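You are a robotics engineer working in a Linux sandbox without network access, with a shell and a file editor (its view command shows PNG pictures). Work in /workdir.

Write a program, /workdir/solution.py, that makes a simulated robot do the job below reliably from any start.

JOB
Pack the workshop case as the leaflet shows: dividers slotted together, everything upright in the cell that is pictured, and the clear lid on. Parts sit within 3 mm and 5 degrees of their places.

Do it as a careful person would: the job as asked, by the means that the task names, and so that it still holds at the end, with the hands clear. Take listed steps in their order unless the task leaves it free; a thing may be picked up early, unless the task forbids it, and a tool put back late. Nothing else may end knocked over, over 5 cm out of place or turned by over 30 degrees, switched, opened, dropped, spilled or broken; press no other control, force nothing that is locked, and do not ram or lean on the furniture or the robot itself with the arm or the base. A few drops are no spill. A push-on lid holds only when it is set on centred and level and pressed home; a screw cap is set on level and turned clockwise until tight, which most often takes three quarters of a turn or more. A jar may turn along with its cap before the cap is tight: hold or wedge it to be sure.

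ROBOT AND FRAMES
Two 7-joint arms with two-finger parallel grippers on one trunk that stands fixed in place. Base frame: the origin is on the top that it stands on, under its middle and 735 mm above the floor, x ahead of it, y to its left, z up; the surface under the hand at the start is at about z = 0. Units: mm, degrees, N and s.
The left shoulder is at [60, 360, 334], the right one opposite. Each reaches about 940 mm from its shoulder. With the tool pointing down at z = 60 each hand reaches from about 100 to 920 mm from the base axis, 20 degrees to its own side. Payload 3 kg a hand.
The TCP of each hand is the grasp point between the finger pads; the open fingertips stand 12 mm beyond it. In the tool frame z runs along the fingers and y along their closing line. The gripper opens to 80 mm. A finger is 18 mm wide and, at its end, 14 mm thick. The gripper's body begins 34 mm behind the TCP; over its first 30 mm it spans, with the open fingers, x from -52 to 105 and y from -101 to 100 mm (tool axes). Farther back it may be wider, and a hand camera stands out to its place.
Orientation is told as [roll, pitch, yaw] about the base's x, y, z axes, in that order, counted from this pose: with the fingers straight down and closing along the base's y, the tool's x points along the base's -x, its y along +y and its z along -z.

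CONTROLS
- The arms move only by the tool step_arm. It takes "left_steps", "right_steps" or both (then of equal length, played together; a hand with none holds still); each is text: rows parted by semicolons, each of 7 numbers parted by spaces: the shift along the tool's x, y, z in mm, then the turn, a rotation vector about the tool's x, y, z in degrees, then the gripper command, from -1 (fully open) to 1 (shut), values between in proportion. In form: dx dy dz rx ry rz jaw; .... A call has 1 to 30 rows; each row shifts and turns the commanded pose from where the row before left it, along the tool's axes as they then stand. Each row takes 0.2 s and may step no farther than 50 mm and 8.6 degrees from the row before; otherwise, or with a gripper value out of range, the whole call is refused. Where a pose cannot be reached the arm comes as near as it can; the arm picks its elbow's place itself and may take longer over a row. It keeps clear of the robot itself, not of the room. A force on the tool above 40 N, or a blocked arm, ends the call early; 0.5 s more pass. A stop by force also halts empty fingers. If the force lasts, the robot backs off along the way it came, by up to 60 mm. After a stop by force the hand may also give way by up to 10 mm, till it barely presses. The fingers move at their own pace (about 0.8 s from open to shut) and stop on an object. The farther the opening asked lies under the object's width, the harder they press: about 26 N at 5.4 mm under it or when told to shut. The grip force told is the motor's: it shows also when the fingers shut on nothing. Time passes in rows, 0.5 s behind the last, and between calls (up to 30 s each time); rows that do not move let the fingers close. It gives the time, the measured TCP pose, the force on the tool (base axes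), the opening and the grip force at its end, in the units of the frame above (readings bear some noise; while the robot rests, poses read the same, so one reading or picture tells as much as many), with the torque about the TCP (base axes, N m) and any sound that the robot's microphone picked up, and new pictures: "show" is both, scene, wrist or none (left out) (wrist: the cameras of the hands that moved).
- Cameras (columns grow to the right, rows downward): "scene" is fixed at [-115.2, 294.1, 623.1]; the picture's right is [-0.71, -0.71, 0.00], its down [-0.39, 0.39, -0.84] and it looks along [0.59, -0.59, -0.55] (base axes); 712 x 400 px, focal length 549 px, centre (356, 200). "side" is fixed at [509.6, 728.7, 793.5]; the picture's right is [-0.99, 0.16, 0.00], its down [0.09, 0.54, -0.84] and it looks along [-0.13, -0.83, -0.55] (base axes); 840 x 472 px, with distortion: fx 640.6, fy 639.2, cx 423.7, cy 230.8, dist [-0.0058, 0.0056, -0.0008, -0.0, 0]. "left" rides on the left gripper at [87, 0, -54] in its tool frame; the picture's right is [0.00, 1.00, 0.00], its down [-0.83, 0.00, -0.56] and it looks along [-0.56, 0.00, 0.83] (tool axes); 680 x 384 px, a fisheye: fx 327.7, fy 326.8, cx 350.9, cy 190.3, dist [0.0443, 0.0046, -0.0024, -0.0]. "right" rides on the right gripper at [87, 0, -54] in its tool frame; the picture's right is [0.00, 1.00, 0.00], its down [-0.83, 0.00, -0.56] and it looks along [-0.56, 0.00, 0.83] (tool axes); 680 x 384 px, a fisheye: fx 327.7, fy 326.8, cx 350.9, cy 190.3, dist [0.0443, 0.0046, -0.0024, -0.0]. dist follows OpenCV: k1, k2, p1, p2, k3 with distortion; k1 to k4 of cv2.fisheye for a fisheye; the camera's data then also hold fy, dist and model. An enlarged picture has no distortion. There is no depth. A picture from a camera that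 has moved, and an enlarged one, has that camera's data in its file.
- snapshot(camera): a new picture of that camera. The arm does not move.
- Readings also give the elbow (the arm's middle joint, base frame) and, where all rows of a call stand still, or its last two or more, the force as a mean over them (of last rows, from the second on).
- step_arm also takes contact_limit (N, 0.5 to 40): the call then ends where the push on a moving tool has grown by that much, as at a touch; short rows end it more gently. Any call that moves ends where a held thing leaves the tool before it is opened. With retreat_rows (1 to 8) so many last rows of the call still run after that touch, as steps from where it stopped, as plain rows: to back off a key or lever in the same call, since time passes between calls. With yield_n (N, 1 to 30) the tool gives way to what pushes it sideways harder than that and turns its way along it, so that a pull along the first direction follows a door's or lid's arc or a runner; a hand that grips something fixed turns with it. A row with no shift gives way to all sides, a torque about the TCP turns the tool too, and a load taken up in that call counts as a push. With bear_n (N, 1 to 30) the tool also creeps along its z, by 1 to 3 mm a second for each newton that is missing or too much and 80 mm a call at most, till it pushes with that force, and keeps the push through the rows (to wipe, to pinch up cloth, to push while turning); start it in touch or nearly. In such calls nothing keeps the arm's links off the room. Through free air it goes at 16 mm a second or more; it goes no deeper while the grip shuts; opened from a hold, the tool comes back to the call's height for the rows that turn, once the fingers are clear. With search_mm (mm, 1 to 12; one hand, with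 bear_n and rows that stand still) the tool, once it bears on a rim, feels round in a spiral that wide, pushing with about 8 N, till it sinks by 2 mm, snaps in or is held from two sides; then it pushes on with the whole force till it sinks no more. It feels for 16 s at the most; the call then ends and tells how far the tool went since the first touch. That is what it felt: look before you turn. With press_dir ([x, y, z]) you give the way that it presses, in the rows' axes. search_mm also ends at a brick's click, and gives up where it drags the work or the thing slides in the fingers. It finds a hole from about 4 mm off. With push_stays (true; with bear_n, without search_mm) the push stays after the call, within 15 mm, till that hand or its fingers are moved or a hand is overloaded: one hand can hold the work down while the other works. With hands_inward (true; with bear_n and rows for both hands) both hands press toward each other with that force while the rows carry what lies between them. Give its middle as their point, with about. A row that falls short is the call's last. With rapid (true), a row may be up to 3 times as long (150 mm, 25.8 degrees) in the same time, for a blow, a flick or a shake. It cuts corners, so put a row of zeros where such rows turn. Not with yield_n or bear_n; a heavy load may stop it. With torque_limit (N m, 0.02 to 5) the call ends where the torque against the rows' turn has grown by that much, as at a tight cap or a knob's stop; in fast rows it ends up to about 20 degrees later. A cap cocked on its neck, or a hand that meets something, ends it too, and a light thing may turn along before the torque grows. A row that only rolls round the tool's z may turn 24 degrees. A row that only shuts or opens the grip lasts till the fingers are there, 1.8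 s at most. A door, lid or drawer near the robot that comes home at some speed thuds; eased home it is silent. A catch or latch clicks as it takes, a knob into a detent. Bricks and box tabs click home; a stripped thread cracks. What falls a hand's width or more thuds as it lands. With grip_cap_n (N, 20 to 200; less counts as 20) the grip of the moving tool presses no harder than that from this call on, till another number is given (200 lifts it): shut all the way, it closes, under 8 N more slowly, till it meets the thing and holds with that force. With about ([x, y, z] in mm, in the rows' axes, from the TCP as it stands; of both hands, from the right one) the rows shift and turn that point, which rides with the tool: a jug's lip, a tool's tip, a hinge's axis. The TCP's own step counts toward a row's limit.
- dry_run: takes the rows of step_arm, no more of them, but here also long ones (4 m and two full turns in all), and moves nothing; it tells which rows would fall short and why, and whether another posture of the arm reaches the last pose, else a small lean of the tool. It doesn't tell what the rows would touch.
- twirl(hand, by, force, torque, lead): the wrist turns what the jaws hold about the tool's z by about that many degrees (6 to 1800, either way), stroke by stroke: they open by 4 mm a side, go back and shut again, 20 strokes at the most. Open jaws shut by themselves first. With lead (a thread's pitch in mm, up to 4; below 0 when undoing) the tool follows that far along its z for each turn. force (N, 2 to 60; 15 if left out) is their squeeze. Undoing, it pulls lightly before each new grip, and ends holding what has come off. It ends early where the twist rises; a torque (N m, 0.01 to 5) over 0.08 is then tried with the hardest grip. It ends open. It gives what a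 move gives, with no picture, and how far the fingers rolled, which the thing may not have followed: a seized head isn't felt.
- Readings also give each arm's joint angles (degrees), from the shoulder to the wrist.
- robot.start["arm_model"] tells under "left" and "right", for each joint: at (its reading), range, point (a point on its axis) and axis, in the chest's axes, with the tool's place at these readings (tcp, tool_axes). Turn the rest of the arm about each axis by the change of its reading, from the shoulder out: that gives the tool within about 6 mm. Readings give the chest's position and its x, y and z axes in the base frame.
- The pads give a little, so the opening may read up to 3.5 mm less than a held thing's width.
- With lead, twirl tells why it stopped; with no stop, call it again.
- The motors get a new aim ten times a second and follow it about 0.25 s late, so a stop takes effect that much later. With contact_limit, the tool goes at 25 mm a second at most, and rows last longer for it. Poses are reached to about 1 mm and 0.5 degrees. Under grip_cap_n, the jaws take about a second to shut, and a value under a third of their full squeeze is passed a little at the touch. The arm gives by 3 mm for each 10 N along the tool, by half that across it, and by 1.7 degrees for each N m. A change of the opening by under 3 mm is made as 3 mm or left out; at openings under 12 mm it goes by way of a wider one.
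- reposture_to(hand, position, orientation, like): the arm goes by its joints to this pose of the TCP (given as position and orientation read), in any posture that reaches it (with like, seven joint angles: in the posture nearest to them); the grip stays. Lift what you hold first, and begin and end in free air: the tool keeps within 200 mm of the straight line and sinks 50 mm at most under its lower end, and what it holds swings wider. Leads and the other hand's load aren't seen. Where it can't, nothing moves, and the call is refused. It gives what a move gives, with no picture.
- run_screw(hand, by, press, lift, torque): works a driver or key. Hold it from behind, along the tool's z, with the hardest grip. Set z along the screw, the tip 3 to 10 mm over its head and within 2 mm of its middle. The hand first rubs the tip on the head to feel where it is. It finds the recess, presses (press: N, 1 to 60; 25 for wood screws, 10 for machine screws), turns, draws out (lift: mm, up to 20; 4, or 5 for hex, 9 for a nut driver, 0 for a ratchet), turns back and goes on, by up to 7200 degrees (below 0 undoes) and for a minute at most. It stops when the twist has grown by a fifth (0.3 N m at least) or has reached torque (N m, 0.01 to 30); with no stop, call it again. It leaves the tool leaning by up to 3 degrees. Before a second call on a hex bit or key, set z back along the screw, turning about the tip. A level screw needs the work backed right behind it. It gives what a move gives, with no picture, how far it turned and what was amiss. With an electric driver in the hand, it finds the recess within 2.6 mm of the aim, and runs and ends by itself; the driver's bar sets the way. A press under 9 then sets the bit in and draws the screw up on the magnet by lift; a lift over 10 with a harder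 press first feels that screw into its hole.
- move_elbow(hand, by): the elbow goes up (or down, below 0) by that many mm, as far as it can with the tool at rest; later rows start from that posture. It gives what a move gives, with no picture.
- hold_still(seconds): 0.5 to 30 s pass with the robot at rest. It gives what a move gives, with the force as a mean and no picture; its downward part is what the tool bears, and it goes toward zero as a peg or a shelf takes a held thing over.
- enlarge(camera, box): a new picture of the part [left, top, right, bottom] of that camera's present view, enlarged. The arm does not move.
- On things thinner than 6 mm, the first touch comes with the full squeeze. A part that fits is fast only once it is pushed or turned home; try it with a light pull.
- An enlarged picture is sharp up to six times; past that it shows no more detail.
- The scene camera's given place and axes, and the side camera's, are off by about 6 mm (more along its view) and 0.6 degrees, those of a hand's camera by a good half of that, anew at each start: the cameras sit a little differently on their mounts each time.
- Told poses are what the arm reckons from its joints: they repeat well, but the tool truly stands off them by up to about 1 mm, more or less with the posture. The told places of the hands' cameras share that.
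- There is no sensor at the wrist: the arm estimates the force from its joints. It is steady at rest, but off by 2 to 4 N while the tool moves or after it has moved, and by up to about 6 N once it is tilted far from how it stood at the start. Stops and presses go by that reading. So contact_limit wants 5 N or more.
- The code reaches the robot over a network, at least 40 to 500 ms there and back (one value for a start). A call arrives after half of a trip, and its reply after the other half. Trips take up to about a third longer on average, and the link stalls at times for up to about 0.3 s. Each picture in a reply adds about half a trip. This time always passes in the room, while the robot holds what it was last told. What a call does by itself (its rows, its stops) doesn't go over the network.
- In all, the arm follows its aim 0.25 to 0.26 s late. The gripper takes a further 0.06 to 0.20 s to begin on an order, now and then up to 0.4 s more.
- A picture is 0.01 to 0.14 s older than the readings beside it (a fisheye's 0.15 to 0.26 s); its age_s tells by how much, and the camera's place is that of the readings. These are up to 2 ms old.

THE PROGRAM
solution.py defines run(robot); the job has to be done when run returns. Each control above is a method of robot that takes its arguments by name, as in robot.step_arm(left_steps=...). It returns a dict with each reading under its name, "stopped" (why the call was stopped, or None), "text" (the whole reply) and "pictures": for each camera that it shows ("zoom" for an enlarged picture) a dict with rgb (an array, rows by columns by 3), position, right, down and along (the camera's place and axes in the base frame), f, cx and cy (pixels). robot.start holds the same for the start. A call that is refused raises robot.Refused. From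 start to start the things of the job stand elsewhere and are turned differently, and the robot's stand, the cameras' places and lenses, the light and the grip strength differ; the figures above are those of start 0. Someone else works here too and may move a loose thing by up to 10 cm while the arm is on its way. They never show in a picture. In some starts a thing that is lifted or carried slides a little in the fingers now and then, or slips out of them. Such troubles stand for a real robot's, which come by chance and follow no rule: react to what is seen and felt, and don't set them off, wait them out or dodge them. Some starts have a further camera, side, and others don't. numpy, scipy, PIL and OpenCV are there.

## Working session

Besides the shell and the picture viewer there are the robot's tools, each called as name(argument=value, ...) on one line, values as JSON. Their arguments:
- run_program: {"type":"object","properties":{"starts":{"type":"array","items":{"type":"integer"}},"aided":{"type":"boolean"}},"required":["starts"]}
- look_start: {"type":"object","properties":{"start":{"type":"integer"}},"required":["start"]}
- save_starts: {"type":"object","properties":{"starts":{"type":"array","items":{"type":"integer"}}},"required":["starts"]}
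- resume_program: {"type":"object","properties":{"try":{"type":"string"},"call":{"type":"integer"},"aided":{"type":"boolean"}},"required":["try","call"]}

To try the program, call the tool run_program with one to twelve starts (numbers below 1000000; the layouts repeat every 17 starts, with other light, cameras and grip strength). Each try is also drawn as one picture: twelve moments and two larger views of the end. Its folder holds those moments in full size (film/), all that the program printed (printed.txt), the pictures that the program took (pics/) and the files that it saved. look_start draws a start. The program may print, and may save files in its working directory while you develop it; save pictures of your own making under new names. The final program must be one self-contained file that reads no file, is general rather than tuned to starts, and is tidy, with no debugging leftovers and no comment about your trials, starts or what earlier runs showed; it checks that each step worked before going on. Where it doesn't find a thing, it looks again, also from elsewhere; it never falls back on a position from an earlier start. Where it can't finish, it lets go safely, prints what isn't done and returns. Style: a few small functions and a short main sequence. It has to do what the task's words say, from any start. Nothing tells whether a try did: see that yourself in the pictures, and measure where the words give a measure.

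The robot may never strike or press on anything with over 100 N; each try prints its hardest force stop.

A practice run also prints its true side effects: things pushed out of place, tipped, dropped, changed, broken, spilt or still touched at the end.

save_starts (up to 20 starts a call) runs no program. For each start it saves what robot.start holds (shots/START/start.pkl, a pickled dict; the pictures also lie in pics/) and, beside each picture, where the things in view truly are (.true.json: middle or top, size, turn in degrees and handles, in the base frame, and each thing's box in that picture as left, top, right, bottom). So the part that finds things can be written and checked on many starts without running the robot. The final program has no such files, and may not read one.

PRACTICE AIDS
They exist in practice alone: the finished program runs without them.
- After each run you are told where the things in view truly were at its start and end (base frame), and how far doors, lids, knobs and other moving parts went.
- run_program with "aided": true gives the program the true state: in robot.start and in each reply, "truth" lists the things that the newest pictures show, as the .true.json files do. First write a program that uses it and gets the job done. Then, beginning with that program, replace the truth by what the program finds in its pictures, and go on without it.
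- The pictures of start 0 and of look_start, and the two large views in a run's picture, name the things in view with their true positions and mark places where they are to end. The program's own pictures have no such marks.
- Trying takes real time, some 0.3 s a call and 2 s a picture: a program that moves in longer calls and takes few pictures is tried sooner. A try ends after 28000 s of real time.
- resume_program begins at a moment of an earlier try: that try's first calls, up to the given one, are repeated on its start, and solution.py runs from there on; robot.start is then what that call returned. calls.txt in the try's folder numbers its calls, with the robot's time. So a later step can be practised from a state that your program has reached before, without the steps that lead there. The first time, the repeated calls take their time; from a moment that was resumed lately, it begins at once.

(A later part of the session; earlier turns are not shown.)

```bash
cd /workdir && cat src/1_things.py && cat src/2_vision.py
```

```text
"""Pack the workshop case as its leaflet shows.

Lengths are in mm, angles in degrees, poses are 4x4 matrices in the base frame.
Things are found by fitting their outlines to pictures from the hand cameras.
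"""
from collections import namedtuple
from copy import copy
from itertools import chain, islice, permutations, product
from operator import itemgetter

import cv2
import numpy as np
from numpy.linalg import inv, norm
from scipy import fft
from scipy.ndimage import gaussian_filter1d
from scipy.optimize import least_squares
from scipy.spatial.transform import Rotation

BOARD = 8           # height of the work board
WALL = -700         # y of the wall to the right
CASE_DEPTH = 28     # from the case's rim down to its floor
PITCH = 56          # from one cell to the next
CASE_DISTANCE = 285  # nearer to the robot than this, the hands hardly get at the case
DOWN = np.diag([-1., 1., -1., 1.])
DICE = np.random.default_rng(0)


class Trouble(Exception):
    """A step did not work."""


# ---------------------------------------------------------------- geometry

def frame(x=0, y=0, z=0, roll=0, lean=0, yaw=0):
    pose = np.eye(4)
    pose[:3, :3] = Rotation.from_euler('xyz', [roll, lean, yaw], degrees=True).as_matrix()
    pose[:3, 3] = x, y, z
    return pose


def figures(pose):
    """The six numbers from which frame() builds this pose."""
    return np.r_[pose[:3, 3], Rotation.from_matrix(pose[:3, :3]).as_euler('xyz', degrees=True)]


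def apply(pose, points):
    return points @ np.swapaxes(pose[..., :3, :3], -1, -2) + pose[..., None, :3, 3]


def raised(pose, by):
    return frame(z=by) @ pose


def backed(tool, by):
    """The tool's pose so far back along the steepest line that runs between its fingers."""
    up = np.cross(tool[:3, 1], np.cross((0, 0, 1), tool[:3, 1]))
    return frame(*by * up / norm(up)) @ tool


def slant(pose):
    return np.degrees(np.arccos(np.clip(pose[2, 2], -1, 1)))


QUARTER_TURNS = np.array([frame(0, 0, 0, roll, lean, yaw) for yaw in range(0, 360, 90)
                          for roll, lean in ((0, 0), (90, 0), (180, 0), (270, 0), (0, 90), (0, 270))])


# ---------------------------------------------------------------- things

def line(start, end, normal, count):
    """Points of an edge, each with the direction that leads off the thing's face."""
    share = (np.arange(count)[:, None] + .5) / count
    return np.c_[(1 - share) * start + share * end, np.tile(normal, (count, 1))]


def rectangle(length, width, x=0, z=0, out=1, spacing=3):
    a, b = length / 2, width / 2
    along, across = max(3, int(length / spacing)), max(3, int(width / spacing))
    keep = min(a - 1.5, a * .95), max(b - 1.5, b * .5)
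    return np.vstack([edge for s in (-1, 1) for edge in (
        line((x - keep[0], s * b, z), (x + keep[0], s * b, z), (0, s * out, 0), along),
        line((x + s * a, -keep[1], z), (x + s * a, keep[1], z), (s * out, 0, 0), across))])


def circle(diameter, out=1, start=0, end=360):
    angle = np.radians(np.arange(start + 3, end, 6))
    radial = np.c_[np.cos(angle), np.sin(angle), 0 * angle]
    return np.c_[radial * diameter / 2, radial * out]


def surface(size, drum=False):
    """A skin all over a box or a drum.

    Each row: a point, its outward direction times its share, and how it shows the thing's own colour and white.
    """
    faces = []
    for axis, side in product(range(3), (-1, 1)):
        ticks = [(np.arange(n) + .5) / n - .5 for n in np.maximum(np.array(size) // 5, 2)]
        ticks[axis] = side / 2
        spots = np.stack(np.meshgrid(*ticks), -1).reshape(-1, 3)
        normals = np.tile(np.eye(3)[axis] * side * np.prod(size) / size[axis] / len(spots), (len(spots), 1))
        if drum and axis < 2:
            angle = np.pi / 2 * (axis + 1 - side + spots[:, 1 - axis])
            spots[:, :2] = np.c_[np.cos(angle), np.sin(angle)] / 2
            normals[:, :2] = spots[:, :2] * norm(normals[0]) * np.pi / 2
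        face = np.c_[(spots - (0, 0, .5)) * size, normals / 2000, np.tile((1, 0), (len(spots), 1))]
        faces.append(face[norm(spots[:, :2], axis=1) < (.51 if drum else 1)])
    return np.vstack(faces)


def seam(edges):
    """A skin along the edges of a level face: just inside it has the thing's colour, just outside it has not."""
    return np.vstack([np.c_[edges[:, :3] - 1.3 * inside * edges[:, 3:],
                            np.tile((0, 0, 1 / len(edges), inside, 0), (len(edges), 1))] for inside in (1, -1)])


def hue(degrees, saturation):
    """A tint: turns a picture into a map in which faces of this colour are bright."""
    def tint(rgb):
        h, s, v = cv2.split(cv2.cvtColor(rgb, cv2.COLOR_RGB2HSV))
        off = np.abs((h - degrees + 180) % 360 - 180)
        return v * np.clip(2 - off / 14, 0, 1) * np.clip(5 * s / saturation - 3, 0, 1)
    return tint


def blend(*weights):
    return lambda rgb: rgb @ np.float32(weights)


def brightness(rgb):
    return rgb.max(-1)


WOOD, GREEN = blend(1, .3, -.3), hue(147, .68)


class Thing:
    """A rigid thing. Its pose is the middle of its top, with x along its length.

    tint, edges: how it is found when it stands upright; skin: how it is found when it has fallen.
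    symmetry: the least turn after which it is the same again.
    blocks: its solid parts as (x, y, length, width, top, corner radius, slope).
    offsets, depths, turns: where along it, how far down and in which directions it may be gripped.
    """
    pose = place = flat = None
    astray = False      # it has fallen, or is not known to stand upright
    sheet = False       # it is so low that the fingertips have to go down to what it lies on

    def __init__(self, name, size, tint, edges, symmetry, skin=None, blocks=None, offsets=(0,), depths=(12,)):
        self.name, self.size, self.tint, self.edges, self.skin = name, size, tint, edges, skin
        self.symmetry, self.round, self.coloured = symmetry, symmetry < 90, symmetry <= 90
        self.blocks = blocks or [(0, 0, *size[:2], 0, size[0] / 2 * self.round, 0)]
        self.width, self.thin, self.small = self.blocks[0][3], min(size) == 3, size[0] < 60
        self.offsets, self.depths = offsets, depths
        self.turns = np.arange(0, 360, min(symmetry, 90) if self.small else 180)
        self.whole, self.shift = self, frame()

    def corners(self, margin=0):
        """The corners of the top, in the thing's own frame."""
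        return np.array([(x * (self.size[0] / 2 + margin), y * (self.size[1] / 2 + margin), self.edges[:, 2].min())
                         for x, y in product((-1, 1), repeat=2)])

    def box(self, pose):
        """What cannot be seen through when the thing has this pose: the pose of its middle, and its size."""
        height = -self.blocks[-1][4] or self.size[2]
        return pose @ frame(z=-height / 2), (*self.blocks[0][2:4], height)

    def at(self, pose):
        """This thing as it would be at another pose."""
        other = copy(self)
        other.pose = pose
        return other

    def extent(self, turn):
        """Its size along the axes of a frame that is turned against it."""
        axes = np.abs(turn[:3, :3].T)
        if self.round:
            axes[:, :2] = norm(axes[:, :2], axis=1, keepdims=True) / 2
        return (axes @ self.size).round(1)

    def stand_in(self, turn, offsets, depths):
        """An upright box that stands for this thing with another side up, to plan a grip with."""
        size = self.extent(turn)
        other = Thing(self.name, size, self.tint, rectangle(*size[:2]), 360, None, None, offsets, depths)
        other.whole, other.shift = self.whole, frame(z=-self.size[2] / 2) @ turn @ frame(z=size[2] / 2)
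        other.small, other.sheet, other.turns = False, self.thin and slant(turn) > 45, np.array([0, 180])
        return other if self.pose is None else other.at(self.pose @ other.shift)


def cell(column, row, top):
    """A pose in the case: columns count from the left, row 1 is the far one, -1 the near one."""
    return frame((column - 1.5) * PITCH, row * PITCH / 2, top - CASE_DEPTH)


def make_case():
    rim = np.vstack([rectangle(232.9, 120.8), rectangle(221, 109, out=-1)])
    walls = [wall for s in (-1, 1) for wall in (
        (0, s * 59.5, 241, 10, 0, 0, 0), (s * 115.5, 0, 10, 129, 0, 0, 0))]
    return Thing('case', (241, 129, 34), WOOD, rim, 180, None, walls + [(0, 0, 241, 129, -CASE_DEPTH, 0, 0)])


def make_divider(name, length, notches, notched_edge, offsets):
    """notched_edge is 1 where the notches are cut into the top edge, -1 where into the bottom edge."""
    def outline(width, count):
        return [edge for s in (-1, 1) for edge in (
            line((-length / 2, s * width / 2, 0), (length / 2, s * width / 2, 0), (0, s, 0), 24),
            line((s * length / 2, 1 - width / 2, 0), (s * length / 2, width / 2 - 1, 0), (s, 0, 0), count))]

    sides, gaps = rectangle(length, 3), notches if notched_edge > 0 else ()
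    edges = [sides[[all(abs(x - gap) > 4 for gap in gaps) for x in sides[:, 0]]]]
    for s in (-1, 1):
        edges.append(line((s * length / 2, -.8, 0), (s * length / 2, .8, 0), (s, 0, 0), 9))
        edges += [line((x - s * 2.1, -.8, -1.2), (x - s * 2.1, .8, -1.2), (s, 0, 0), 3) for x in gaps]
    divider = Thing(name, (length, 3, 28), WOOD, np.vstack(edges), 180, seam(np.vstack(outline(3, 4))),
                    None, offsets, (16,))
    cuts = [line((x - s * 1.7, 2 * notched_edge, 0), (x - s * 1.7, 13 * notched_edge, 0), (s, 0, 0), 3 // len(notches))
            for x, s in product(notches, (-1, 1))]
    divider.flat = divider.stand_in(frame(roll=90), np.arange(length / 2 - 6, 30, -4), (3,))
    divider.flat.skin, divider.flat.turns = seam(np.vstack(outline(28, 10) + cuts)), np.array([0])
    return divider


def make_cube(name, tint):
    return Thing(name, (50, 50, 46), tint, rectangle(49.6, 49.6), 90, surface((50, 50, 46)), None, (0, 8, -8), (14, 9))


def make_tub(name, tint):
    skin = surface((50, 50, 45), drum=True)
    skin[skin[:, 2] < -9, 6:] = 0, .6
    return Thing(name, (50, 50, 45), tint, circle(49.3), 15, skin, depths=(14, 9))


def make_roll(name, tint):
    edges, skin = np.vstack([circle(49.1), circle(28.6, out=-1)[::2]]), surface((50, 50, 22), drum=True)
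    skin[norm(skin[:, :2], axis=1) < 14, 6] = -1
    skin[skin[:, 5] == 0, 6:] = .7
    return Thing(name, (50, 50, 22), tint, edges, 15, skin, depths=(8,))


def make_timer():
    across = np.array([np.cos(np.radians(198)), np.sin(np.radians(198)), 0])
    dial = np.vstack([circle(40), circle(33.4, -1, 96, 192), line((0, 5, 0), (0, 15, 0), (-1, 0, 0), 15),
                      line(5 * across, 15 * across, np.cross(across, (0, 0, 1)), 15)])
    skin = surface((50, 50, 40))
    skin[norm(skin[:, :3], axis=1) < 20, 6:] = 0, 1
    return Thing('timer', (50, 50, 40), blend(0, .5, .5), dial, 360, skin, None, (0, 8, -8), (12, 9))


def make_lid():
    outline = np.vstack([rectangle(79.4, 13.4, spacing=1.5), rectangle(241, 129, z=-24, out=-1, spacing=5)])
    handle, feet = surface((80, 14, 24)), np.pad(list(product((-120, 120), (-64, 64), (-57,))), ((0, 0), (0, 5)))
    return Thing('lid', (241, 129, 57), blend(0, -.3, -.7), outline, 180, np.vstack([handle[handle[:, 5] >= 0], feet]),
                 [(0, 0, 80, 14, 0, 0, 0), (0, 0, 241, 129, -24, 0, 0)], (0, 14, 28), (18,))


def make_parts():
    """What goes into the case, in the leaflet's order, each with its place in the case."""
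    plan = [
        (make_divider('long divider', 226, (-PITCH, 0, PITCH), 1, (28, -28)), frame()),
        *[(make_divider('short divider', 114, (0,), -1, (24, 30, -28)), frame(x, yaw=90)) for x in (-PITCH, 0, PITCH)],
        (make_cube('pink cube', hue(320, .3)), cell(0, 1, 46)),
        (make_cube('yellow cube', hue(57, .65)), cell(1, 1, 46)),
        (make_cube('green cube', GREEN), cell(2, 1, 46)),
        (make_cube('blue cube', hue(223, .72)), cell(3, 1, 46)),
        (make_tub('pin tub', hue(26, .66)), cell(0, -1, 45)),
        (make_timer(), cell(1, -1, 40)),
        (make_roll('red roll', hue(0, .58)), cell(2, -1, 22)),
        (make_tub('magnet tub', hue(262, .42)), cell(3, -1, 45)),
        (make_roll('green roll', GREEN), cell(2, -1, 44)),
        (make_lid(), frame(z=49))]
    for part, place in plan:
        part.place = place
    return [part for part, _ in plan]


def make_leaflet():
    """The leaflet leans back from its foot, whose middle is its pose; x leads away from the robot."""
    slope, edges = np.tan(np.radians(70)), []
    for inset, out in ((0, 1), (7, -1), (9, 1)):    # the paper's edge and both sides of a printed line
        edges.append(line((inset / slope, -200, inset), (inset / slope, 200, inset), (-out, 0, 0), 50))
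        for z, s in product((25, 55, 85), (-1, 1)):
            y = s * (210 - inset)
            edges.append(line((z / slope - 6, y, z), (z / slope + 6, y, z), (0, s * out, 0), 8))
    return Thing('leaflet', (0, 420, -BOARD), blend(1, .5, -.5), np.vstack(edges), 360, None,
                 [(51, 0, 102, 420, 140, 0, slope), (152, 0, 100, 420, 280, 0, 0)])


def make_room():
    """What never moves: the wall, the right arm's pedestal and the workplace next to this one."""
    room = Thing('room', (0, 0, 0), None, None, 360, None, [
        (400, 0, 1000, 1600, BOARD, 0, 0), (400, WALL - 100, 1000, 200, 2000, 0, 0),
        (60, -360, 204, 204, 500, 102, 0), (400, 213, 500, 400, 115, 0, 0)])
    room.pose = frame()
    return room


# ---------------------------------------------------------------- vision

# How far the six figures of a pose may be off when a fit begins.
STANDING = np.array([4, 4, .4, .15, .15, 4])        # a thing on the board
ROUGHLY = np.array([5, 5, 5, 1, 1, 3])              # the same, seen by a camera that is not yet calibrated
HELD = np.array([2, 2, 2, 1, 1, 2])                 # a small part in the fingers
HELD_LEVEL = np.array([1.5, 1, 1, .05, .3, 1])      # a long part in the fingers
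LOOSELY = np.array([2, 2, 3, 2, 2, 3])              # a part that was let go in the case


def camera_pose(picture):
    pose = frame(*picture['position'])
    axes = np.c_[picture['right'], picture['down'], picture['along']]
    pose[:3, :3] = Rotation.from_matrix(axes).as_matrix()
    return pose


class View:
    """A picture without distortion, and where its camera stood."""

    def __init__(self, picture, mount, boxes):
        self.camera = camera_pose(picture) @ mount
        self.rgb = cv2.GaussianBlur(np.float32(picture['rgb']) / 255, (0, 0), .6)
        self.f, self.centre = picture['f'], np.array([picture['cx'], picture['cy']])
        self.free = self.cells_past(boxes)

    def project(self, points):
        """The pixels of these points, and how many pixels a millimetre spans there."""
        local = (points - self.camera[:3, 3]) @ self.camera[:3, :3]
        scale = self.f / np.maximum(local[..., 2], 1)
        return self.centre + local[..., :2] * scale[..., None], scale

    def past(self, boxes, points):
        """Whether the camera sees these points past all the boxes."""
        clear = np.full(points.shape[:-1], True)
        for pose, size in boxes:
            eye, ends = apply(inv(pose), self.camera[None, :3, 3]), apply(inv(pose), points)
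            low, high = ((side * np.array(size) - eye) / (ends - eye) for side in (-.5, .5))
            clear &= np.minimum(low, high).max(-1) > np.minimum(np.maximum(low, high).min(-1), 1)
        return clear

    def cells_past(self, boxes):
        """For each cell of 4 x 4 pixels: whether none of these boxes is seen there."""
        rays = (np.mgrid[2:self.rgb.shape[1]:4, 2:self.rgb.shape[0]:4].transpose(1, 2, 0) - self.centre) / self.f
        free = self.past(boxes, apply(self.camera, 1000 * np.dstack([rays, np.ones(rays.shape[:2])])))
        return np.pad(free[1:-1, 1:-1], 1)

    def shows(self, pixels):
        cells = np.clip(pixels / 4, 0, np.array(self.free.shape) - 1).astype(int)
        return self.free[cells[..., 0], cells[..., 1]]

    def share(self, thing, pose):
        """How much of the thing's outline is in view."""
        return self.shows(self.project(apply(pose, thing.edges[:, :3]))[0]).mean()

    def edges(self, thing, pose, window):
        """Near each edge point of the thing: the innermost place where its face ends."""
        points, normals = apply(pose, thing.edges[:, :3]), thing.edges[:, 3:] @ pose[:3, :3].T
        pixels, scale = self.project(points)
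        along = self.project(points + np.cross(pose[:3, 2], normals))[0] - pixels
        along /= norm(along, axis=1, keepdims=True) + 1e-9
        across = along[:, ::-1] * (1, -1)
        across *= np.sign(np.sum((self.project(points + normals)[0] - pixels) * across, 1))[:, None]
        limit = np.clip(window * scale, 1.5, 40)
        steps = np.arange(-limit.max() - 4, limit.max() + 4, .5)
        probes = pixels[:, None] + steps[:, None] * across[:, None]
        profile = np.mean([sample(self.rgb, probes + k * along[:, None]) for k in (-1.5, 0, 1.5)], 0)
        change, rise = (gaussian_filter1d(p, 1.6, axis=1, order=1) for p in (profile, thing.tint(profile)))
        fall = np.where(np.reshape(thing.coloured, (-1, 1)), norm(change, axis=-1) - .002, -rise)
        before, here, after = fall[:, :-2], fall[:, 1:-1], fall[:, 2:]
        peak = (here >= before) & (here > after) & (np.abs(steps[1:-1]) < limit[:, None])
        peak &= (here > .002) & (here > .35 * np.max(here * peak, axis=1, keepdims=True))
        first = np.arange(len(points)), peak.argmax(1)
        bend = np.minimum((before - 2 * here + after)[first], -1e-9)
        offset = steps[1:-1][first[1]] + .25 * (before - after)[first] / bend
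        seen = self.shows(pixels)
        return pixels + offset[:, None] * across, across, seen & peak.any(1), seen


def sample(image, pixels):
    return cv2.remap(image, np.float32(pixels), None, cv2.INTER_LINEAR, borderMode=cv2.BORDER_REPLICATE)


def fit(view, thing, pose, slack, window=3):
    """Fit the thing's edges, starting from pose; slack tells how far each of its figures may be off.

    Returns the pose and its support: the share of the edge points in view that agree with it,
    among those that run lengthwise or those that run across, whichever is less.
    """
    def gaps(change):
        expected, scale = view.project(apply(pose @ frame(*change[:6]), thing.edges[:, :3]))
        return (np.sum((expected - pixels) * across, 1) + change[6]) / np.minimum(scale, 3)

    def misfit(change):
        gap = gaps(change)[hit] * 5 / window
        return np.r_[np.sign(gap) * np.sqrt(np.log1p(gap ** 2)), 2 * change / slack]

    change, slack = np.zeros(7), np.r_[slack, .3]
    for window in (window, max(window / 2, 1.4), 1.2, .8):
        pixels, across, hit, seen = view.edges(thing, pose @ frame(*change[:6]), window)
        change = least_squares(misfit, change, x_scale=slack, method='lm', max_nfev=150).x
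    agree, ends = hit & (np.abs(gaps(change)) < .5), np.abs(thing.edges[:, 3]) > .7
    support = min(agree[group].sum() / max(seen[group].sum(), min(group.sum() / 4, 20)) for group in (ends, ~ends))
    return pose @ frame(*change[:6]), support


def depth_inside(block, pose, points):
    """How far the points lie inside a block's outline, and how high its top is at each."""
    x, y, length, width, top, radius, slope = block
    yaw = np.arctan2(pose[1, 0], pose[0, 0])
    dx, dy = points[..., 0] - pose[0, 3], points[..., 1] - pose[1, 3]
    u, v = dx * np.cos(yaw) + dy * np.sin(yaw) - x, dy * np.cos(yaw) - dx * np.sin(yaw) - y
    outside = np.hypot(np.maximum(np.abs(u) - length / 2 + radius, 0),
                       np.maximum(np.abs(v) - width / 2 + radius, 0))
    return radius - outside, pose[2, 3] + top + slope * u


def outline_field(views, thing, grid, others):
    """The direction, as a complex number, in which the thing's tint falls off on a level grid."""
    field, nearest = np.zeros(grid.shape[:2], np.complex64), np.full(grid.shape[:2], np.inf)
    for view in views:
        pixels = view.project(grid)[0]
        plan = cv2.GaussianBlur(sample(thing.tint(view.rgb), pixels), (0, 0), .8)
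        dx, dy = np.gradient(-plan)
        distance = norm(grid - view.camera[:3, 3], axis=-1)
        better = view.shows(pixels) & (distance < nearest)
        field[better] = ((dx + 1j * dy) / (np.hypot(dx, dy) + .015))[better]
        nearest[better] = distance[better]
    for other in others:
        field[depth_inside((0, 0, *other.size[:2], 0, 0, 0), other.pose, grid)[0] > -3] = 0
    return field


def search(views, thing, middle, span, top, yaws=None, others=()):
    """The level pose, within span of the middle and at this height, at which the thing's outline matches best."""
    radius = norm(thing.edges[:, :2], axis=1).max()
    if yaws is None:
        yaws = [0] if thing.round else np.arange(0, thing.symmetry, min(5, 90 / radius))
    span = np.broadcast_to(span, 2).astype(int)
    xs, ys = (m + fft.ifftshift(np.arange(n) - n // 2) for m, n in
              zip(middle, [fft.next_fast_len(int(2 * (s + radius + 3))) for s in span]))
    spectra = {}
    for z in np.unique(thing.edges[:, 2]):
        grid = np.stack(np.meshgrid(np.sort(xs), np.sort(ys), top + z, indexing='ij'), -1)[:, :, 0]
        spectra[z] = fft.fft2(fft.ifftshift(outline_field(views, thing, grid, others)))
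    allowed = np.outer(np.abs(xs - middle[0]) <= span[0], np.abs(ys - middle[1]) <= span[1])
    best, pose = -np.inf, None
    for yaw in yaws:
        total = 0
        for z, spectrum in spectra.items():
            edges = thing.edges[thing.edges[:, 2] == z]
            points, normals = (edges[:, [0, 3]] + 1j * edges[:, [1, 4]]).T * np.exp(1j * np.radians(yaw))
            kernel = np.zeros_like(spectrum)
            np.add.at(kernel, (np.int_(points.real.round()), np.int_(points.imag.round())), normals)
            total = total + spectrum * fft.fft2(kernel).conj()
        score = fft.ifft2(total).real * allowed / len(thing.edges)
        i, j = np.unravel_index(score.argmax(), score.shape)
        if score[i, j] > best:
            best, pose = score[i, j], frame(xs[i], ys[j], top, yaw=yaw)
    return pose, best


def evidence(view, thing, wood, lookalikes, greys):
    """How much each pixel speaks for the thing's own colour and for white, with the case's wood as the standard.

    Nothing counts where one of the boxes of lookalikes is seen, and no grey where one of the greys is.
    """
    def vote(seen, boxes, against=-.4):
        cells = np.float32(view.free & view.cells_past(lookalikes + boxes)).T
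        return np.where(seen, seen, against) * cv2.resize(cells, seen.shape[::-1], interpolation=cv2.INTER_NEAREST)

    r, g, b = np.moveaxis(view.rgb / wood, -1, 0)
    grey = (b > 1.2 * r) & (b < 2 * g) & (g * g < 1.1 * r * b)
    if thing.thin:
        own = vote(np.clip(r + g - 1.7, 0, 1) * (g < 1.35 * r) * (b < 1.35 * g) * (b > .8 * g), [], 0)
    elif thing.coloured:
        rgb = np.dstack([1.12 * r, g, .77 * b])
        own = vote(thing.tint(rgb) > .5 * brightness(rgb), [])
    else:
        own = vote(grey & (g < .8), greys)
    return np.float32(np.dstack([own, vote(grey & (g > .75), greys) * thing.skin[:, 7].any()]))


def guesses(view, votes, count=7000):
    """Random poses, roughly level, that lie behind the pixels which speak for a thing."""
    spots = np.argwhere(votes.max(-1) > .5)[:, ::-1]
    pixels = DICE.choice(spots, count) if len(spots) else np.tile(view.centre, (count, 1))
    rays = np.c_[(pixels - view.centre) / view.f, np.ones(count)] @ view.camera[:3, :3].T
    poses = np.tile(np.eye(4), (count, 1, 1))
    poses[:, :3, 3] = view.camera[:3, 3] + rays * (DICE.uniform(BOARD, 80, (count, 1)) - view.camera[2, 3]) / rays[:, 2:]
    angles = np.c_[DICE.normal(0, .25, (count, 2)), DICE.uniform(0, 2 * np.pi, count)]
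    poses[:, :3, :3] = Rotation.from_euler('xyz', angles).as_matrix()
    return poses


def climb(rate, poses, keep, size, step):
    """Take the best poses and improve each by random changes that move a thing of this size by about a step."""
    scores = np.hstack([rate(poses[first:first + 600]) for first in range(0, len(poses), 600)])
    tries = 600 // keep
    best = np.argsort(-scores)[:keep]
    poses, scores = poses[best], scores[best]
    reach = np.r_[1 + np.divide(size, 100), 2 / np.hypot(np.roll(size, 1), np.roll(size, 2))]
    for _ in range(25):
        moves = DICE.normal(size=(keep * tries, 6)) * DICE.uniform(.1, 1.5, (keep * tries, 1)) * step * reach
        changes = np.tile(np.eye(4), (len(moves), 1, 1))
        changes[:, :3, 3], changes[:, :3, :3] = moves[:, :3], Rotation.from_rotvec(moves[:, 3:]).as_matrix()
        new = np.repeat(poses, tries, 0) @ changes
        new_scores = rate(new)
        best = new_scores.reshape(keep, tries).argmax(1) + tries * np.arange(keep)
        better = new_scores[best] > scores
        poses[better], scores[better] = new[best][better], new_scores[best][better]
    return poses, scores


def hunt(views, maps, thing, area):
    """The pose, with any side up, at which the thing's skin agrees best with the evidence, and how well it does."""
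    def rate(poses):
        poses = np.float32(poses)
        points, normals = apply(poses, skin[:, :3]), skin[:, 3:6] @ np.swapaxes(poses[:, :3, :3], 1, 2)
        total = 0
        for view, votes in zip(views, blurred):
            toward = np.float32(view.camera[:3, 3] - poses[:, :3, 3])
            facing = np.maximum(normals @ (toward / norm(toward, axis=1, keepdims=True))[..., None], 0)
            total = total + np.sum(facing * skin[:, 6:] * sample(votes, view.project(points)[0]), (1, 2))
        outside = norm(poses[:, :2, 3] - np.clip(poses[:, :2, 3], area[0] - 25, area[1] + 25), axis=1)
        sunken = np.maximum(BOARD - points[..., 2].min(1), 0)
        return total / len(views) + .01 * poses[:, 2, 2] - .02 * (outside + sunken)

    middle = (thing.skin[:, :3].min(0) + thing.skin[:, :3].max(0)) / 2
    skin = np.float32(thing.skin - np.r_[middle, np.zeros(5)])
    poses = np.vstack([guesses(view, votes) for view, votes in zip(views, maps)])
    for step, keep in ((6, 600), (4, 200), (2.5, 60), (1.5, 20), (.8, 8), (.4, 3)):
        blurred = [cv2.GaussianBlur(votes, (0, 0), .4 * step * view.f / view.camera[2, 3])
                   for view, votes in zip(views, maps)]
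        if keep in (60, 8):
            poses = (poses[:, None] @ QUARTER_TURNS).reshape(-1, 4, 4)
        poses, scores = climb(rate, poses, keep, thing.box(frame())[1], step)
    return poses[scores.argmax()] @ frame(*-middle), scores.max()
```

```bash
cd /workdir && cat src/3_arm.py && cat src/4_plan.py
```

```text
# ---------------------------------------------------------------- arms

def hand_points():
    """Points on the hand in the tool frame: x, y, z, the finger they ride on, the room they need."""
    points = [(x, side * y, z, side, 1.5)
              for side, x, z in product((-1, 1), (-9, 0, 9), (12, 8, 4, 0, -6, -12, -17, -21, -25))
              for y in np.linspace(0, np.interp(z, (-25, -6), (26, 14)), 5)]
    shell = [(side * x, y, z) for side in (-1, 1) for x, z in ((19, -34), (30, -52), (30, -95), (20, -135))
             for y in np.linspace(-101, 101, 15)]
    shell += [(x, y, z) for x, z in ((-52, -45), (-52, -80), (-38, -45), (105, -58), (86, -41), (70, -62))
              for y in (-17, 0, 17)]
    shell += [(46 * np.cos(a), 46 * np.sin(a), z) for a in np.radians(range(0, 360, 45))
              for z in (-110, -170, -230, -280)]
    return np.vstack([points, np.c_[shell, np.tile((0, 4), (len(shell), 1))]])


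HAND = hand_points()


def headroom(poses, gap, obstacles, caution=1, tips=12):
    """How far the hand could sink from each of these poses before it comes too near to anything.

    The fingers count only as far as tips beyond the grasp point.
    """
    points = apply(poses, np.minimum(HAND[:, :3], (np.inf, np.inf, tips)) + np.outer(HAND[:, 3], (0, gap / 2, 0)))
    margin, room = HAND[:, 4] * caution, np.full(poses.shape[:-2], np.inf)
    for thing in obstacles:
        for block in thing.blocks:
            inside, top = depth_inside(block, thing.pose, points)
            over = np.where(inside > -margin, points[..., 2] - top - margin * (1 + block[-1]), np.inf)
            room = np.minimum(room, over.min(-1))
    return room


def rows_between(start, end, jaw, step):
    turn = Rotation.from_matrix(start[:3, :3].T @ end[:3, :3]).as_rotvec(degrees=True)
    shift = start[:3, :3].T @ (end[:3, 3] - start[:3, 3])
    count = max(1, int(np.ceil(max(norm(shift) / step, norm(turn) / 8))))
    back = [Rotation.from_rotvec(-turn * i / count, degrees=True) for i in range(count)]
    return [' '.join(f'{v:.3f}' for v in (*b.apply(shift) / count, *turn / count, jaw)) for b in back]


class Arm:
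    def __init__(self, robot, side, shoulder, headings, rest, open_air, outlooks, meeting):
        self.robot, self.side, self.headings, self.outlooks = robot, side, headings, outlooks
        self.shoulder, self.rest, self.open_air = np.array(shoulder), rest @ DOWN, np.array(open_air)
        self.meeting = meeting          # where it holds a divider out to the other hand
        self.gap, self.mount, self.calibrated = 80, np.eye(4), False
        self.load = self.grip = None    # the thing held, and its pose in the tool frame
        self.read(robot.start)
        self.lens = robot.start['pictures'][side]
        self.eye = inv(self.pose) @ camera_pose(self.lens)

    def read(self, reply):
        self.pose = frame(*reply[self.side + '_position'], *reply[self.side + '_orientation']) @ DOWN
        self.opening, self.joints = reply[self.side + '_finger_gap'], reply[self.side + '_joint angles']
        return reply.get('stopped')

    def heading(self, poses):
        """The way the hand leans, counted within the range that its wrist can turn."""
        yaw = np.degrees(np.arctan2(-poses[..., 0, 1], poses[..., 1, 1]))
        middle = np.mean(self.headings)
        return (yaw - middle + 180) % 360 - 180 + middle

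    def reaches(self, poses):
        """Whether the wrist can be there: at a distance that the elbow allows, and clear of the other shoulder."""
        axis = poses[..., :3, 2]
        wrist = poses[..., :3, 3] - 207 * axis - self.shoulder
        along = np.sum(wrist * axis, -1)
        stretch = np.hypot(along, norm(wrist - along[..., None] * axis, axis=-1) - 88)
        heading = self.heading(poses)
        clear = norm(wrist - (0, -780 * np.sign(self.shoulder[1]), 0), axis=-1) > 242
        return clear & (stretch > 218) & (stretch < 695) & (heading > self.headings[0]) & (heading < self.headings[1])

    def move(self, *poses, step=45, **limits):
        """Go straight from pose to pose. Returns why the arm stopped early, or None."""
        poses = self.pose, *poses
        rows = [row for start, end in zip(poses, poses[1:])
                for row in rows_between(start, end, 1 - self.gap / 40, step)]
        for first in range(0, len(rows), 30):
            steps = {self.side + '_steps': ';'.join(rows[first:first + 30])}
            stopped = self.read(self.robot.step_arm(**steps, **limits))
            if stopped:
                return stopped

    def go(self, *poses):
        stopped = self.move(*poses)
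        if not stopped and norm((self.pose - poses[-1])[:3, 3]) > 3:    # it was pressing on something at first
            stopped = self.move(poses[-1])
        if self.load and not self.holds():
            raise Trouble(f'the {self.load.name} has left the hand')
        if stopped or norm((self.pose - poses[-1])[:3, 3]) > 6:
            raise Trouble(f'the {self.side} arm did not get where it should: {stopped or "out of reach"}')

    def touch_down(self, goal, further=3):
        """Sink to the goal and a little further, or until something is met. Returns how far above it the tool is."""
        if not self.move(backed(goal, 8), step=5, contact_limit=7):
            self.move(backed(goal, -further), step=1, contact_limit=7)
        return (self.pose - goal)[2, 3]

    def nearest_clear(self, pose, obstacles):
        """This pose, drawn toward open air until the arm reaches it and touches nothing."""
        for _ in range(60):
            if self.reaches(pose) and headroom(pose, self.opening, obstacles) > 0:
                break
            away = self.open_air - pose[:3, 3]
            pose = frame(*4 * away / (norm(away) + 1e-9)) @ pose
        return pose

    def straighten(self):
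        """Bring an elbow that has swung sideways back over the line from the shoulder to the wrist."""
        x, y, z, *angles = figures(self.pose @ DOWN).tolist()
        self.read(self.robot.reposture_to(hand=self.side, position=[x, y, z], orientation=angles,
                                          like=[0, -15, 0, 148, 0, 66, 0]))

    def travel(self, goal, obstacles, height=140):
        """Go up, over and down to the goal; toward the wall, with the elbow upright."""
        if self.side == 'right' and goal[1, 3] < WALL + 250 and abs(self.joints[2]) > 30:
            self.travel(frame(*self.open_air + DICE.uniform(0, 50, 3), lean=20) @ DOWN, obstacles)
            self.straighten()
        start, end = (np.r_[figures(p @ DOWN)[:5], self.heading(p)] for p in (self.pose, goal))
        start[2], end[2] = max(start[2], height), max(end[2], height)
        count = 2 + int(max(norm((end - start)[:3]) / 44, norm((end - start)[3:]) / 7.5))
        way = [self.nearest_clear(frame(*spot) @ DOWN, obstacles) for spot in np.linspace(start, end, count)]
        self.go(raised(self.pose, np.clip(height - self.pose[2, 3], 0, 45)), *way,
                raised(goal, np.clip(height - goal[2, 3], 0, 25)), goal)

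    def set_gap(self, gap):
        self.gap = gap
        self.move(self.pose)
        self.read(self.robot.hold_still(seconds=.5))

    def holds(self):
        return self.opening > .4 * self.load.width

    def grasp(self, thing, pose, grip):
        """Come down on the thing, which has this pose, and close the fingers on it."""
        goal = pose @ grip
        self.go(backed(goal, 45))
        if self.touch_down(goal, 3 * thing.sheet) > (1.8 if thing.sheet else 3):
            self.go(backed(goal, 45))
            raise Trouble(f'something is in the way of the {thing.name}')
        self.set_gap(0)
        self.load, self.grip = thing, inv(self.pose) @ pose
        self.grip[1, 3] = 0
        if not self.holds():
            raise Trouble(f'the fingers did not close on the {thing.name}')

    def release(self):
        self.set_gap(max(self.load.width + 7, 14))
        self.load = None
        self.go(raised(self.pose, 50))

    def look(self, points, at_load=False):
        """An enlarged picture from the hand's camera that takes in these points."""
        self.read(self.robot.hold_still(seconds=.5))
        local = apply(inv(self.pose @ self.eye), points)
        slopes = np.clip(local[:, :2] / np.maximum(local[:, 2:], 1), -1.6, (1.6, .9))
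        half = min(np.ptp(slopes, axis=0).max() * .53 + .1, 1.3)
        x, y = np.clip((slopes.min(0) + slopes.max(0)) / 2, (half - 1.35, -.55), (1.35 - half, .55))
        rays = np.array([(x - half, y), (x, y), (x + half, y)])
        radius = norm(rays, axis=1, keepdims=True) + 1e-9
        u, v = ((self.lens['cx'], self.lens['cy']) + 1.03 * self.lens['f'] * rays * np.arctan(radius) / radius).T
        box = [int(u[0]), int(v[1] - 5), int(u[2]), int(v[1] + 5)]
        hand = [(self.pose @ frame(z=-64), (42, 202, 60))]
        hand += [(self.pose @ frame(0, side * (self.opening / 2 + 10), -11), (18, 19, 46)) for side in (-1, 1)]
        if self.load and not at_load:
            hand.append(self.load.box(self.pose @ self.grip))
        return View(self.robot.enlarge(camera=self.side, box=box)['pictures']['zoom'], self.mount, hand)


# ---------------------------------------------------------------- planning

Plan = namedtuple('Plan', 'arm grip twist gap')


def grip_pose(lean, offset, depth):
    """The tool in a thing's frame, with the fingertips reaching depth below its top."""
    tip = 12 * np.cos(np.radians(lean)) + 9 * np.sin(np.radians(lean))
    return frame(offset, 0, tip - depth, lean=lean) @ DOWN


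def out_of_reach(arm, poses, rise=55):
    """No cost for poses that the arm reaches and can rise from, an endless one for the others."""
    return np.where(arm.reaches(poses) & arm.reaches(raised(poses, rise)), 0, np.inf)


def drop_heights(thing, target, grips, obstacles, slack=0):
    """How far above the target the fingers have to let go so as to touch nothing. Only a cell guides a part down."""
    drop = np.maximum(-headroom(target @ grips, thing.width + 7, obstacles), 0)
    guided = thing.small and target[2, 3] - thing.size[2] > BOARD + 4
    return np.where(drop - slack < (CASE_DEPTH + 4 if guided else 1 if thing is thing.whole else 7), drop, np.inf)


def plan_grip(arms, thing, start, target, obstacles, variety=0):
    """The arm and the grip with which the thing is best taken at start to be left at the target, or None.

    With variety, a grip that is a little worse may be chosen: another one than that which did not work.
    """
    ways = np.array(list(product(range(0, 53, 4), thing.offsets, thing.depths)))
    grips = np.array([frame(yaw=yaw) for yaw in thing.turns])[:, None] @ [grip_pose(*way) for way in ways]
    approaches = [(0, 12), (0, 6)]    # how far the hand is turned from the thing, and the fingers' play
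    if thing.small and not thing.round:
        approaches += [(-7, 12), (7, 12)]
    picks = np.array([start @ frame(yaw=twist) @ grips for twist, _ in approaches])
    places = target @ grips

    tips = 7 if thing.sheet else 12
    pick_cost = np.array([
        np.where(headroom(poses, thing.width + play, obstacles, 1, tips) > 1.5, abs(twist) + 12 - play, np.inf)
        + 6 * (headroom(poses, thing.width + play, obstacles, 2.5, tips) < 0)
        for poses, (twist, play) in zip(picks, approaches)])
    place_cost = .3 * drop_heights(thing, target, grips, obstacles) + variety * DICE.random(places.shape[:2])
    place_cost += .25 * np.abs(ways[:, 0] - 16) + .15 * np.abs(ways[:, 1]) + (4 + 10 * thing.thin) * (ways[:, 1] < 0)
    place_cost += 2 * (thing.depths[0] - ways[:, 2])
    same = np.where((thing.turns[:, None] - thing.turns) % thing.symmetry == 0, 0, np.inf)

    best, plan = np.inf, None
    for rank, arm in enumerate(arms):
        cost = ((pick_cost + out_of_reach(arm, picks))[:, :, None] + same[:, :, None] + 25 * rank
                + place_cost + out_of_reach(arm, places)
                + .03 * np.abs(arm.heading(picks)[:, :, None] - arm.heading(places)))
        if cost.min() < best:
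            best, (k, i, _, way) = cost.min(), np.unravel_index(cost.argmin(), cost.shape)
            plan = Plan(arm, grips[i, way], approaches[k][0], thing.width + approaches[k][1])
    return plan


def plan_release(arm, target, obstacles):
    """The turn, of those that leave the held thing the same, in which it is best left at the target,
    and how far above the target it has to be let go; None if it cannot be left there."""
    turns = np.array([frame(yaw=yaw) for yaw in range(0, 360, arm.load.symmetry)])
    poses = target @ turns @ inv(arm.grip)
    drop = drop_heights(arm.load, target, turns @ inv(arm.grip), obstacles, slack=2)
    cost = .3 * drop + out_of_reach(arm, poses, 40) + .03 * np.abs(arm.heading(poses) - arm.heading(arm.pose))
    return (turns[cost.argmin()], drop[cost.argmin()]) if cost.min() < np.inf else None


def stand_ins(part):
    """What to take a fallen part for when it is gripped and set down, the best first.

    A small part may be set on an edge from which it rocks upright, or else on another side than now.
    """
    if part.thin:
        offsets = np.arange(6 - part.size[0] / 2, part.size[0] / 2 - 5, 4)
        if slant(part.pose) <= 50:
            return [part.stand_in(frame(), offsets, part.depths)]
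        return [part.stand_in(frame(roll=90 - roll), offsets, (3 + 28 * np.sin(np.radians(abs(roll))),))
                for roll in (0, figures(part.pose @ frame(roll=90))[3])]
    if not part.small:
        return [part]
    ranked, spins = [], range(0, 90, 15 if part.round else 90)
    for spin, side, tilt in product(spins, QUARTER_TURNS, (0, 15, -15, 28, -28, 40, -40)):
        turn = frame(yaw=spin) @ side @ frame(lean=tilt)
        pose = part.pose @ turn
        if abs(pose[2, 1]) < .55 and slant(pose) < 80 and slant(side) < 135:
            depths = part.extent(turn)[2] / 2 + np.array((5, 0) if part.round and slant(turn) > 5 else (3, -3, -9, -14, -19))
            cost = 10 * slant(side) + abs(tilt) + slant(pose) / 2 + 100 * abs(pose[2, 1])
            ranked.append((cost, part.stand_in(turn, (0,), depths[depths > 7 + abs(tilt) / 10])))
    return [stand_in for _, stand_in in sorted(ranked, key=itemgetter(0))]


def plan_handover(arms, divider, seat, obstacles):
    """For a divider that lies flat: a grip by its edges, and one by its faces for the other hand; or None."""
    for giver, taker in permutations(arms):
        give = plan_grip([giver], divider.flat, divider.pose @ divider.flat.shift, giver.meeting, obstacles)
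        if give:
            upright = frame(*giver.meeting[:3, 3], roll=90, yaw=figures(giver.meeting)[5])
            hand = Thing('hand', (44, 134, 0), None, None, 360).at(upright @ frame(give.grip[0, 3], 101, 101, roll=-90))
            take = plan_grip([taker], divider, upright @ inv(divider.flat.shift), seat, [hand, *obstacles])
            if take:
                return give, take
```

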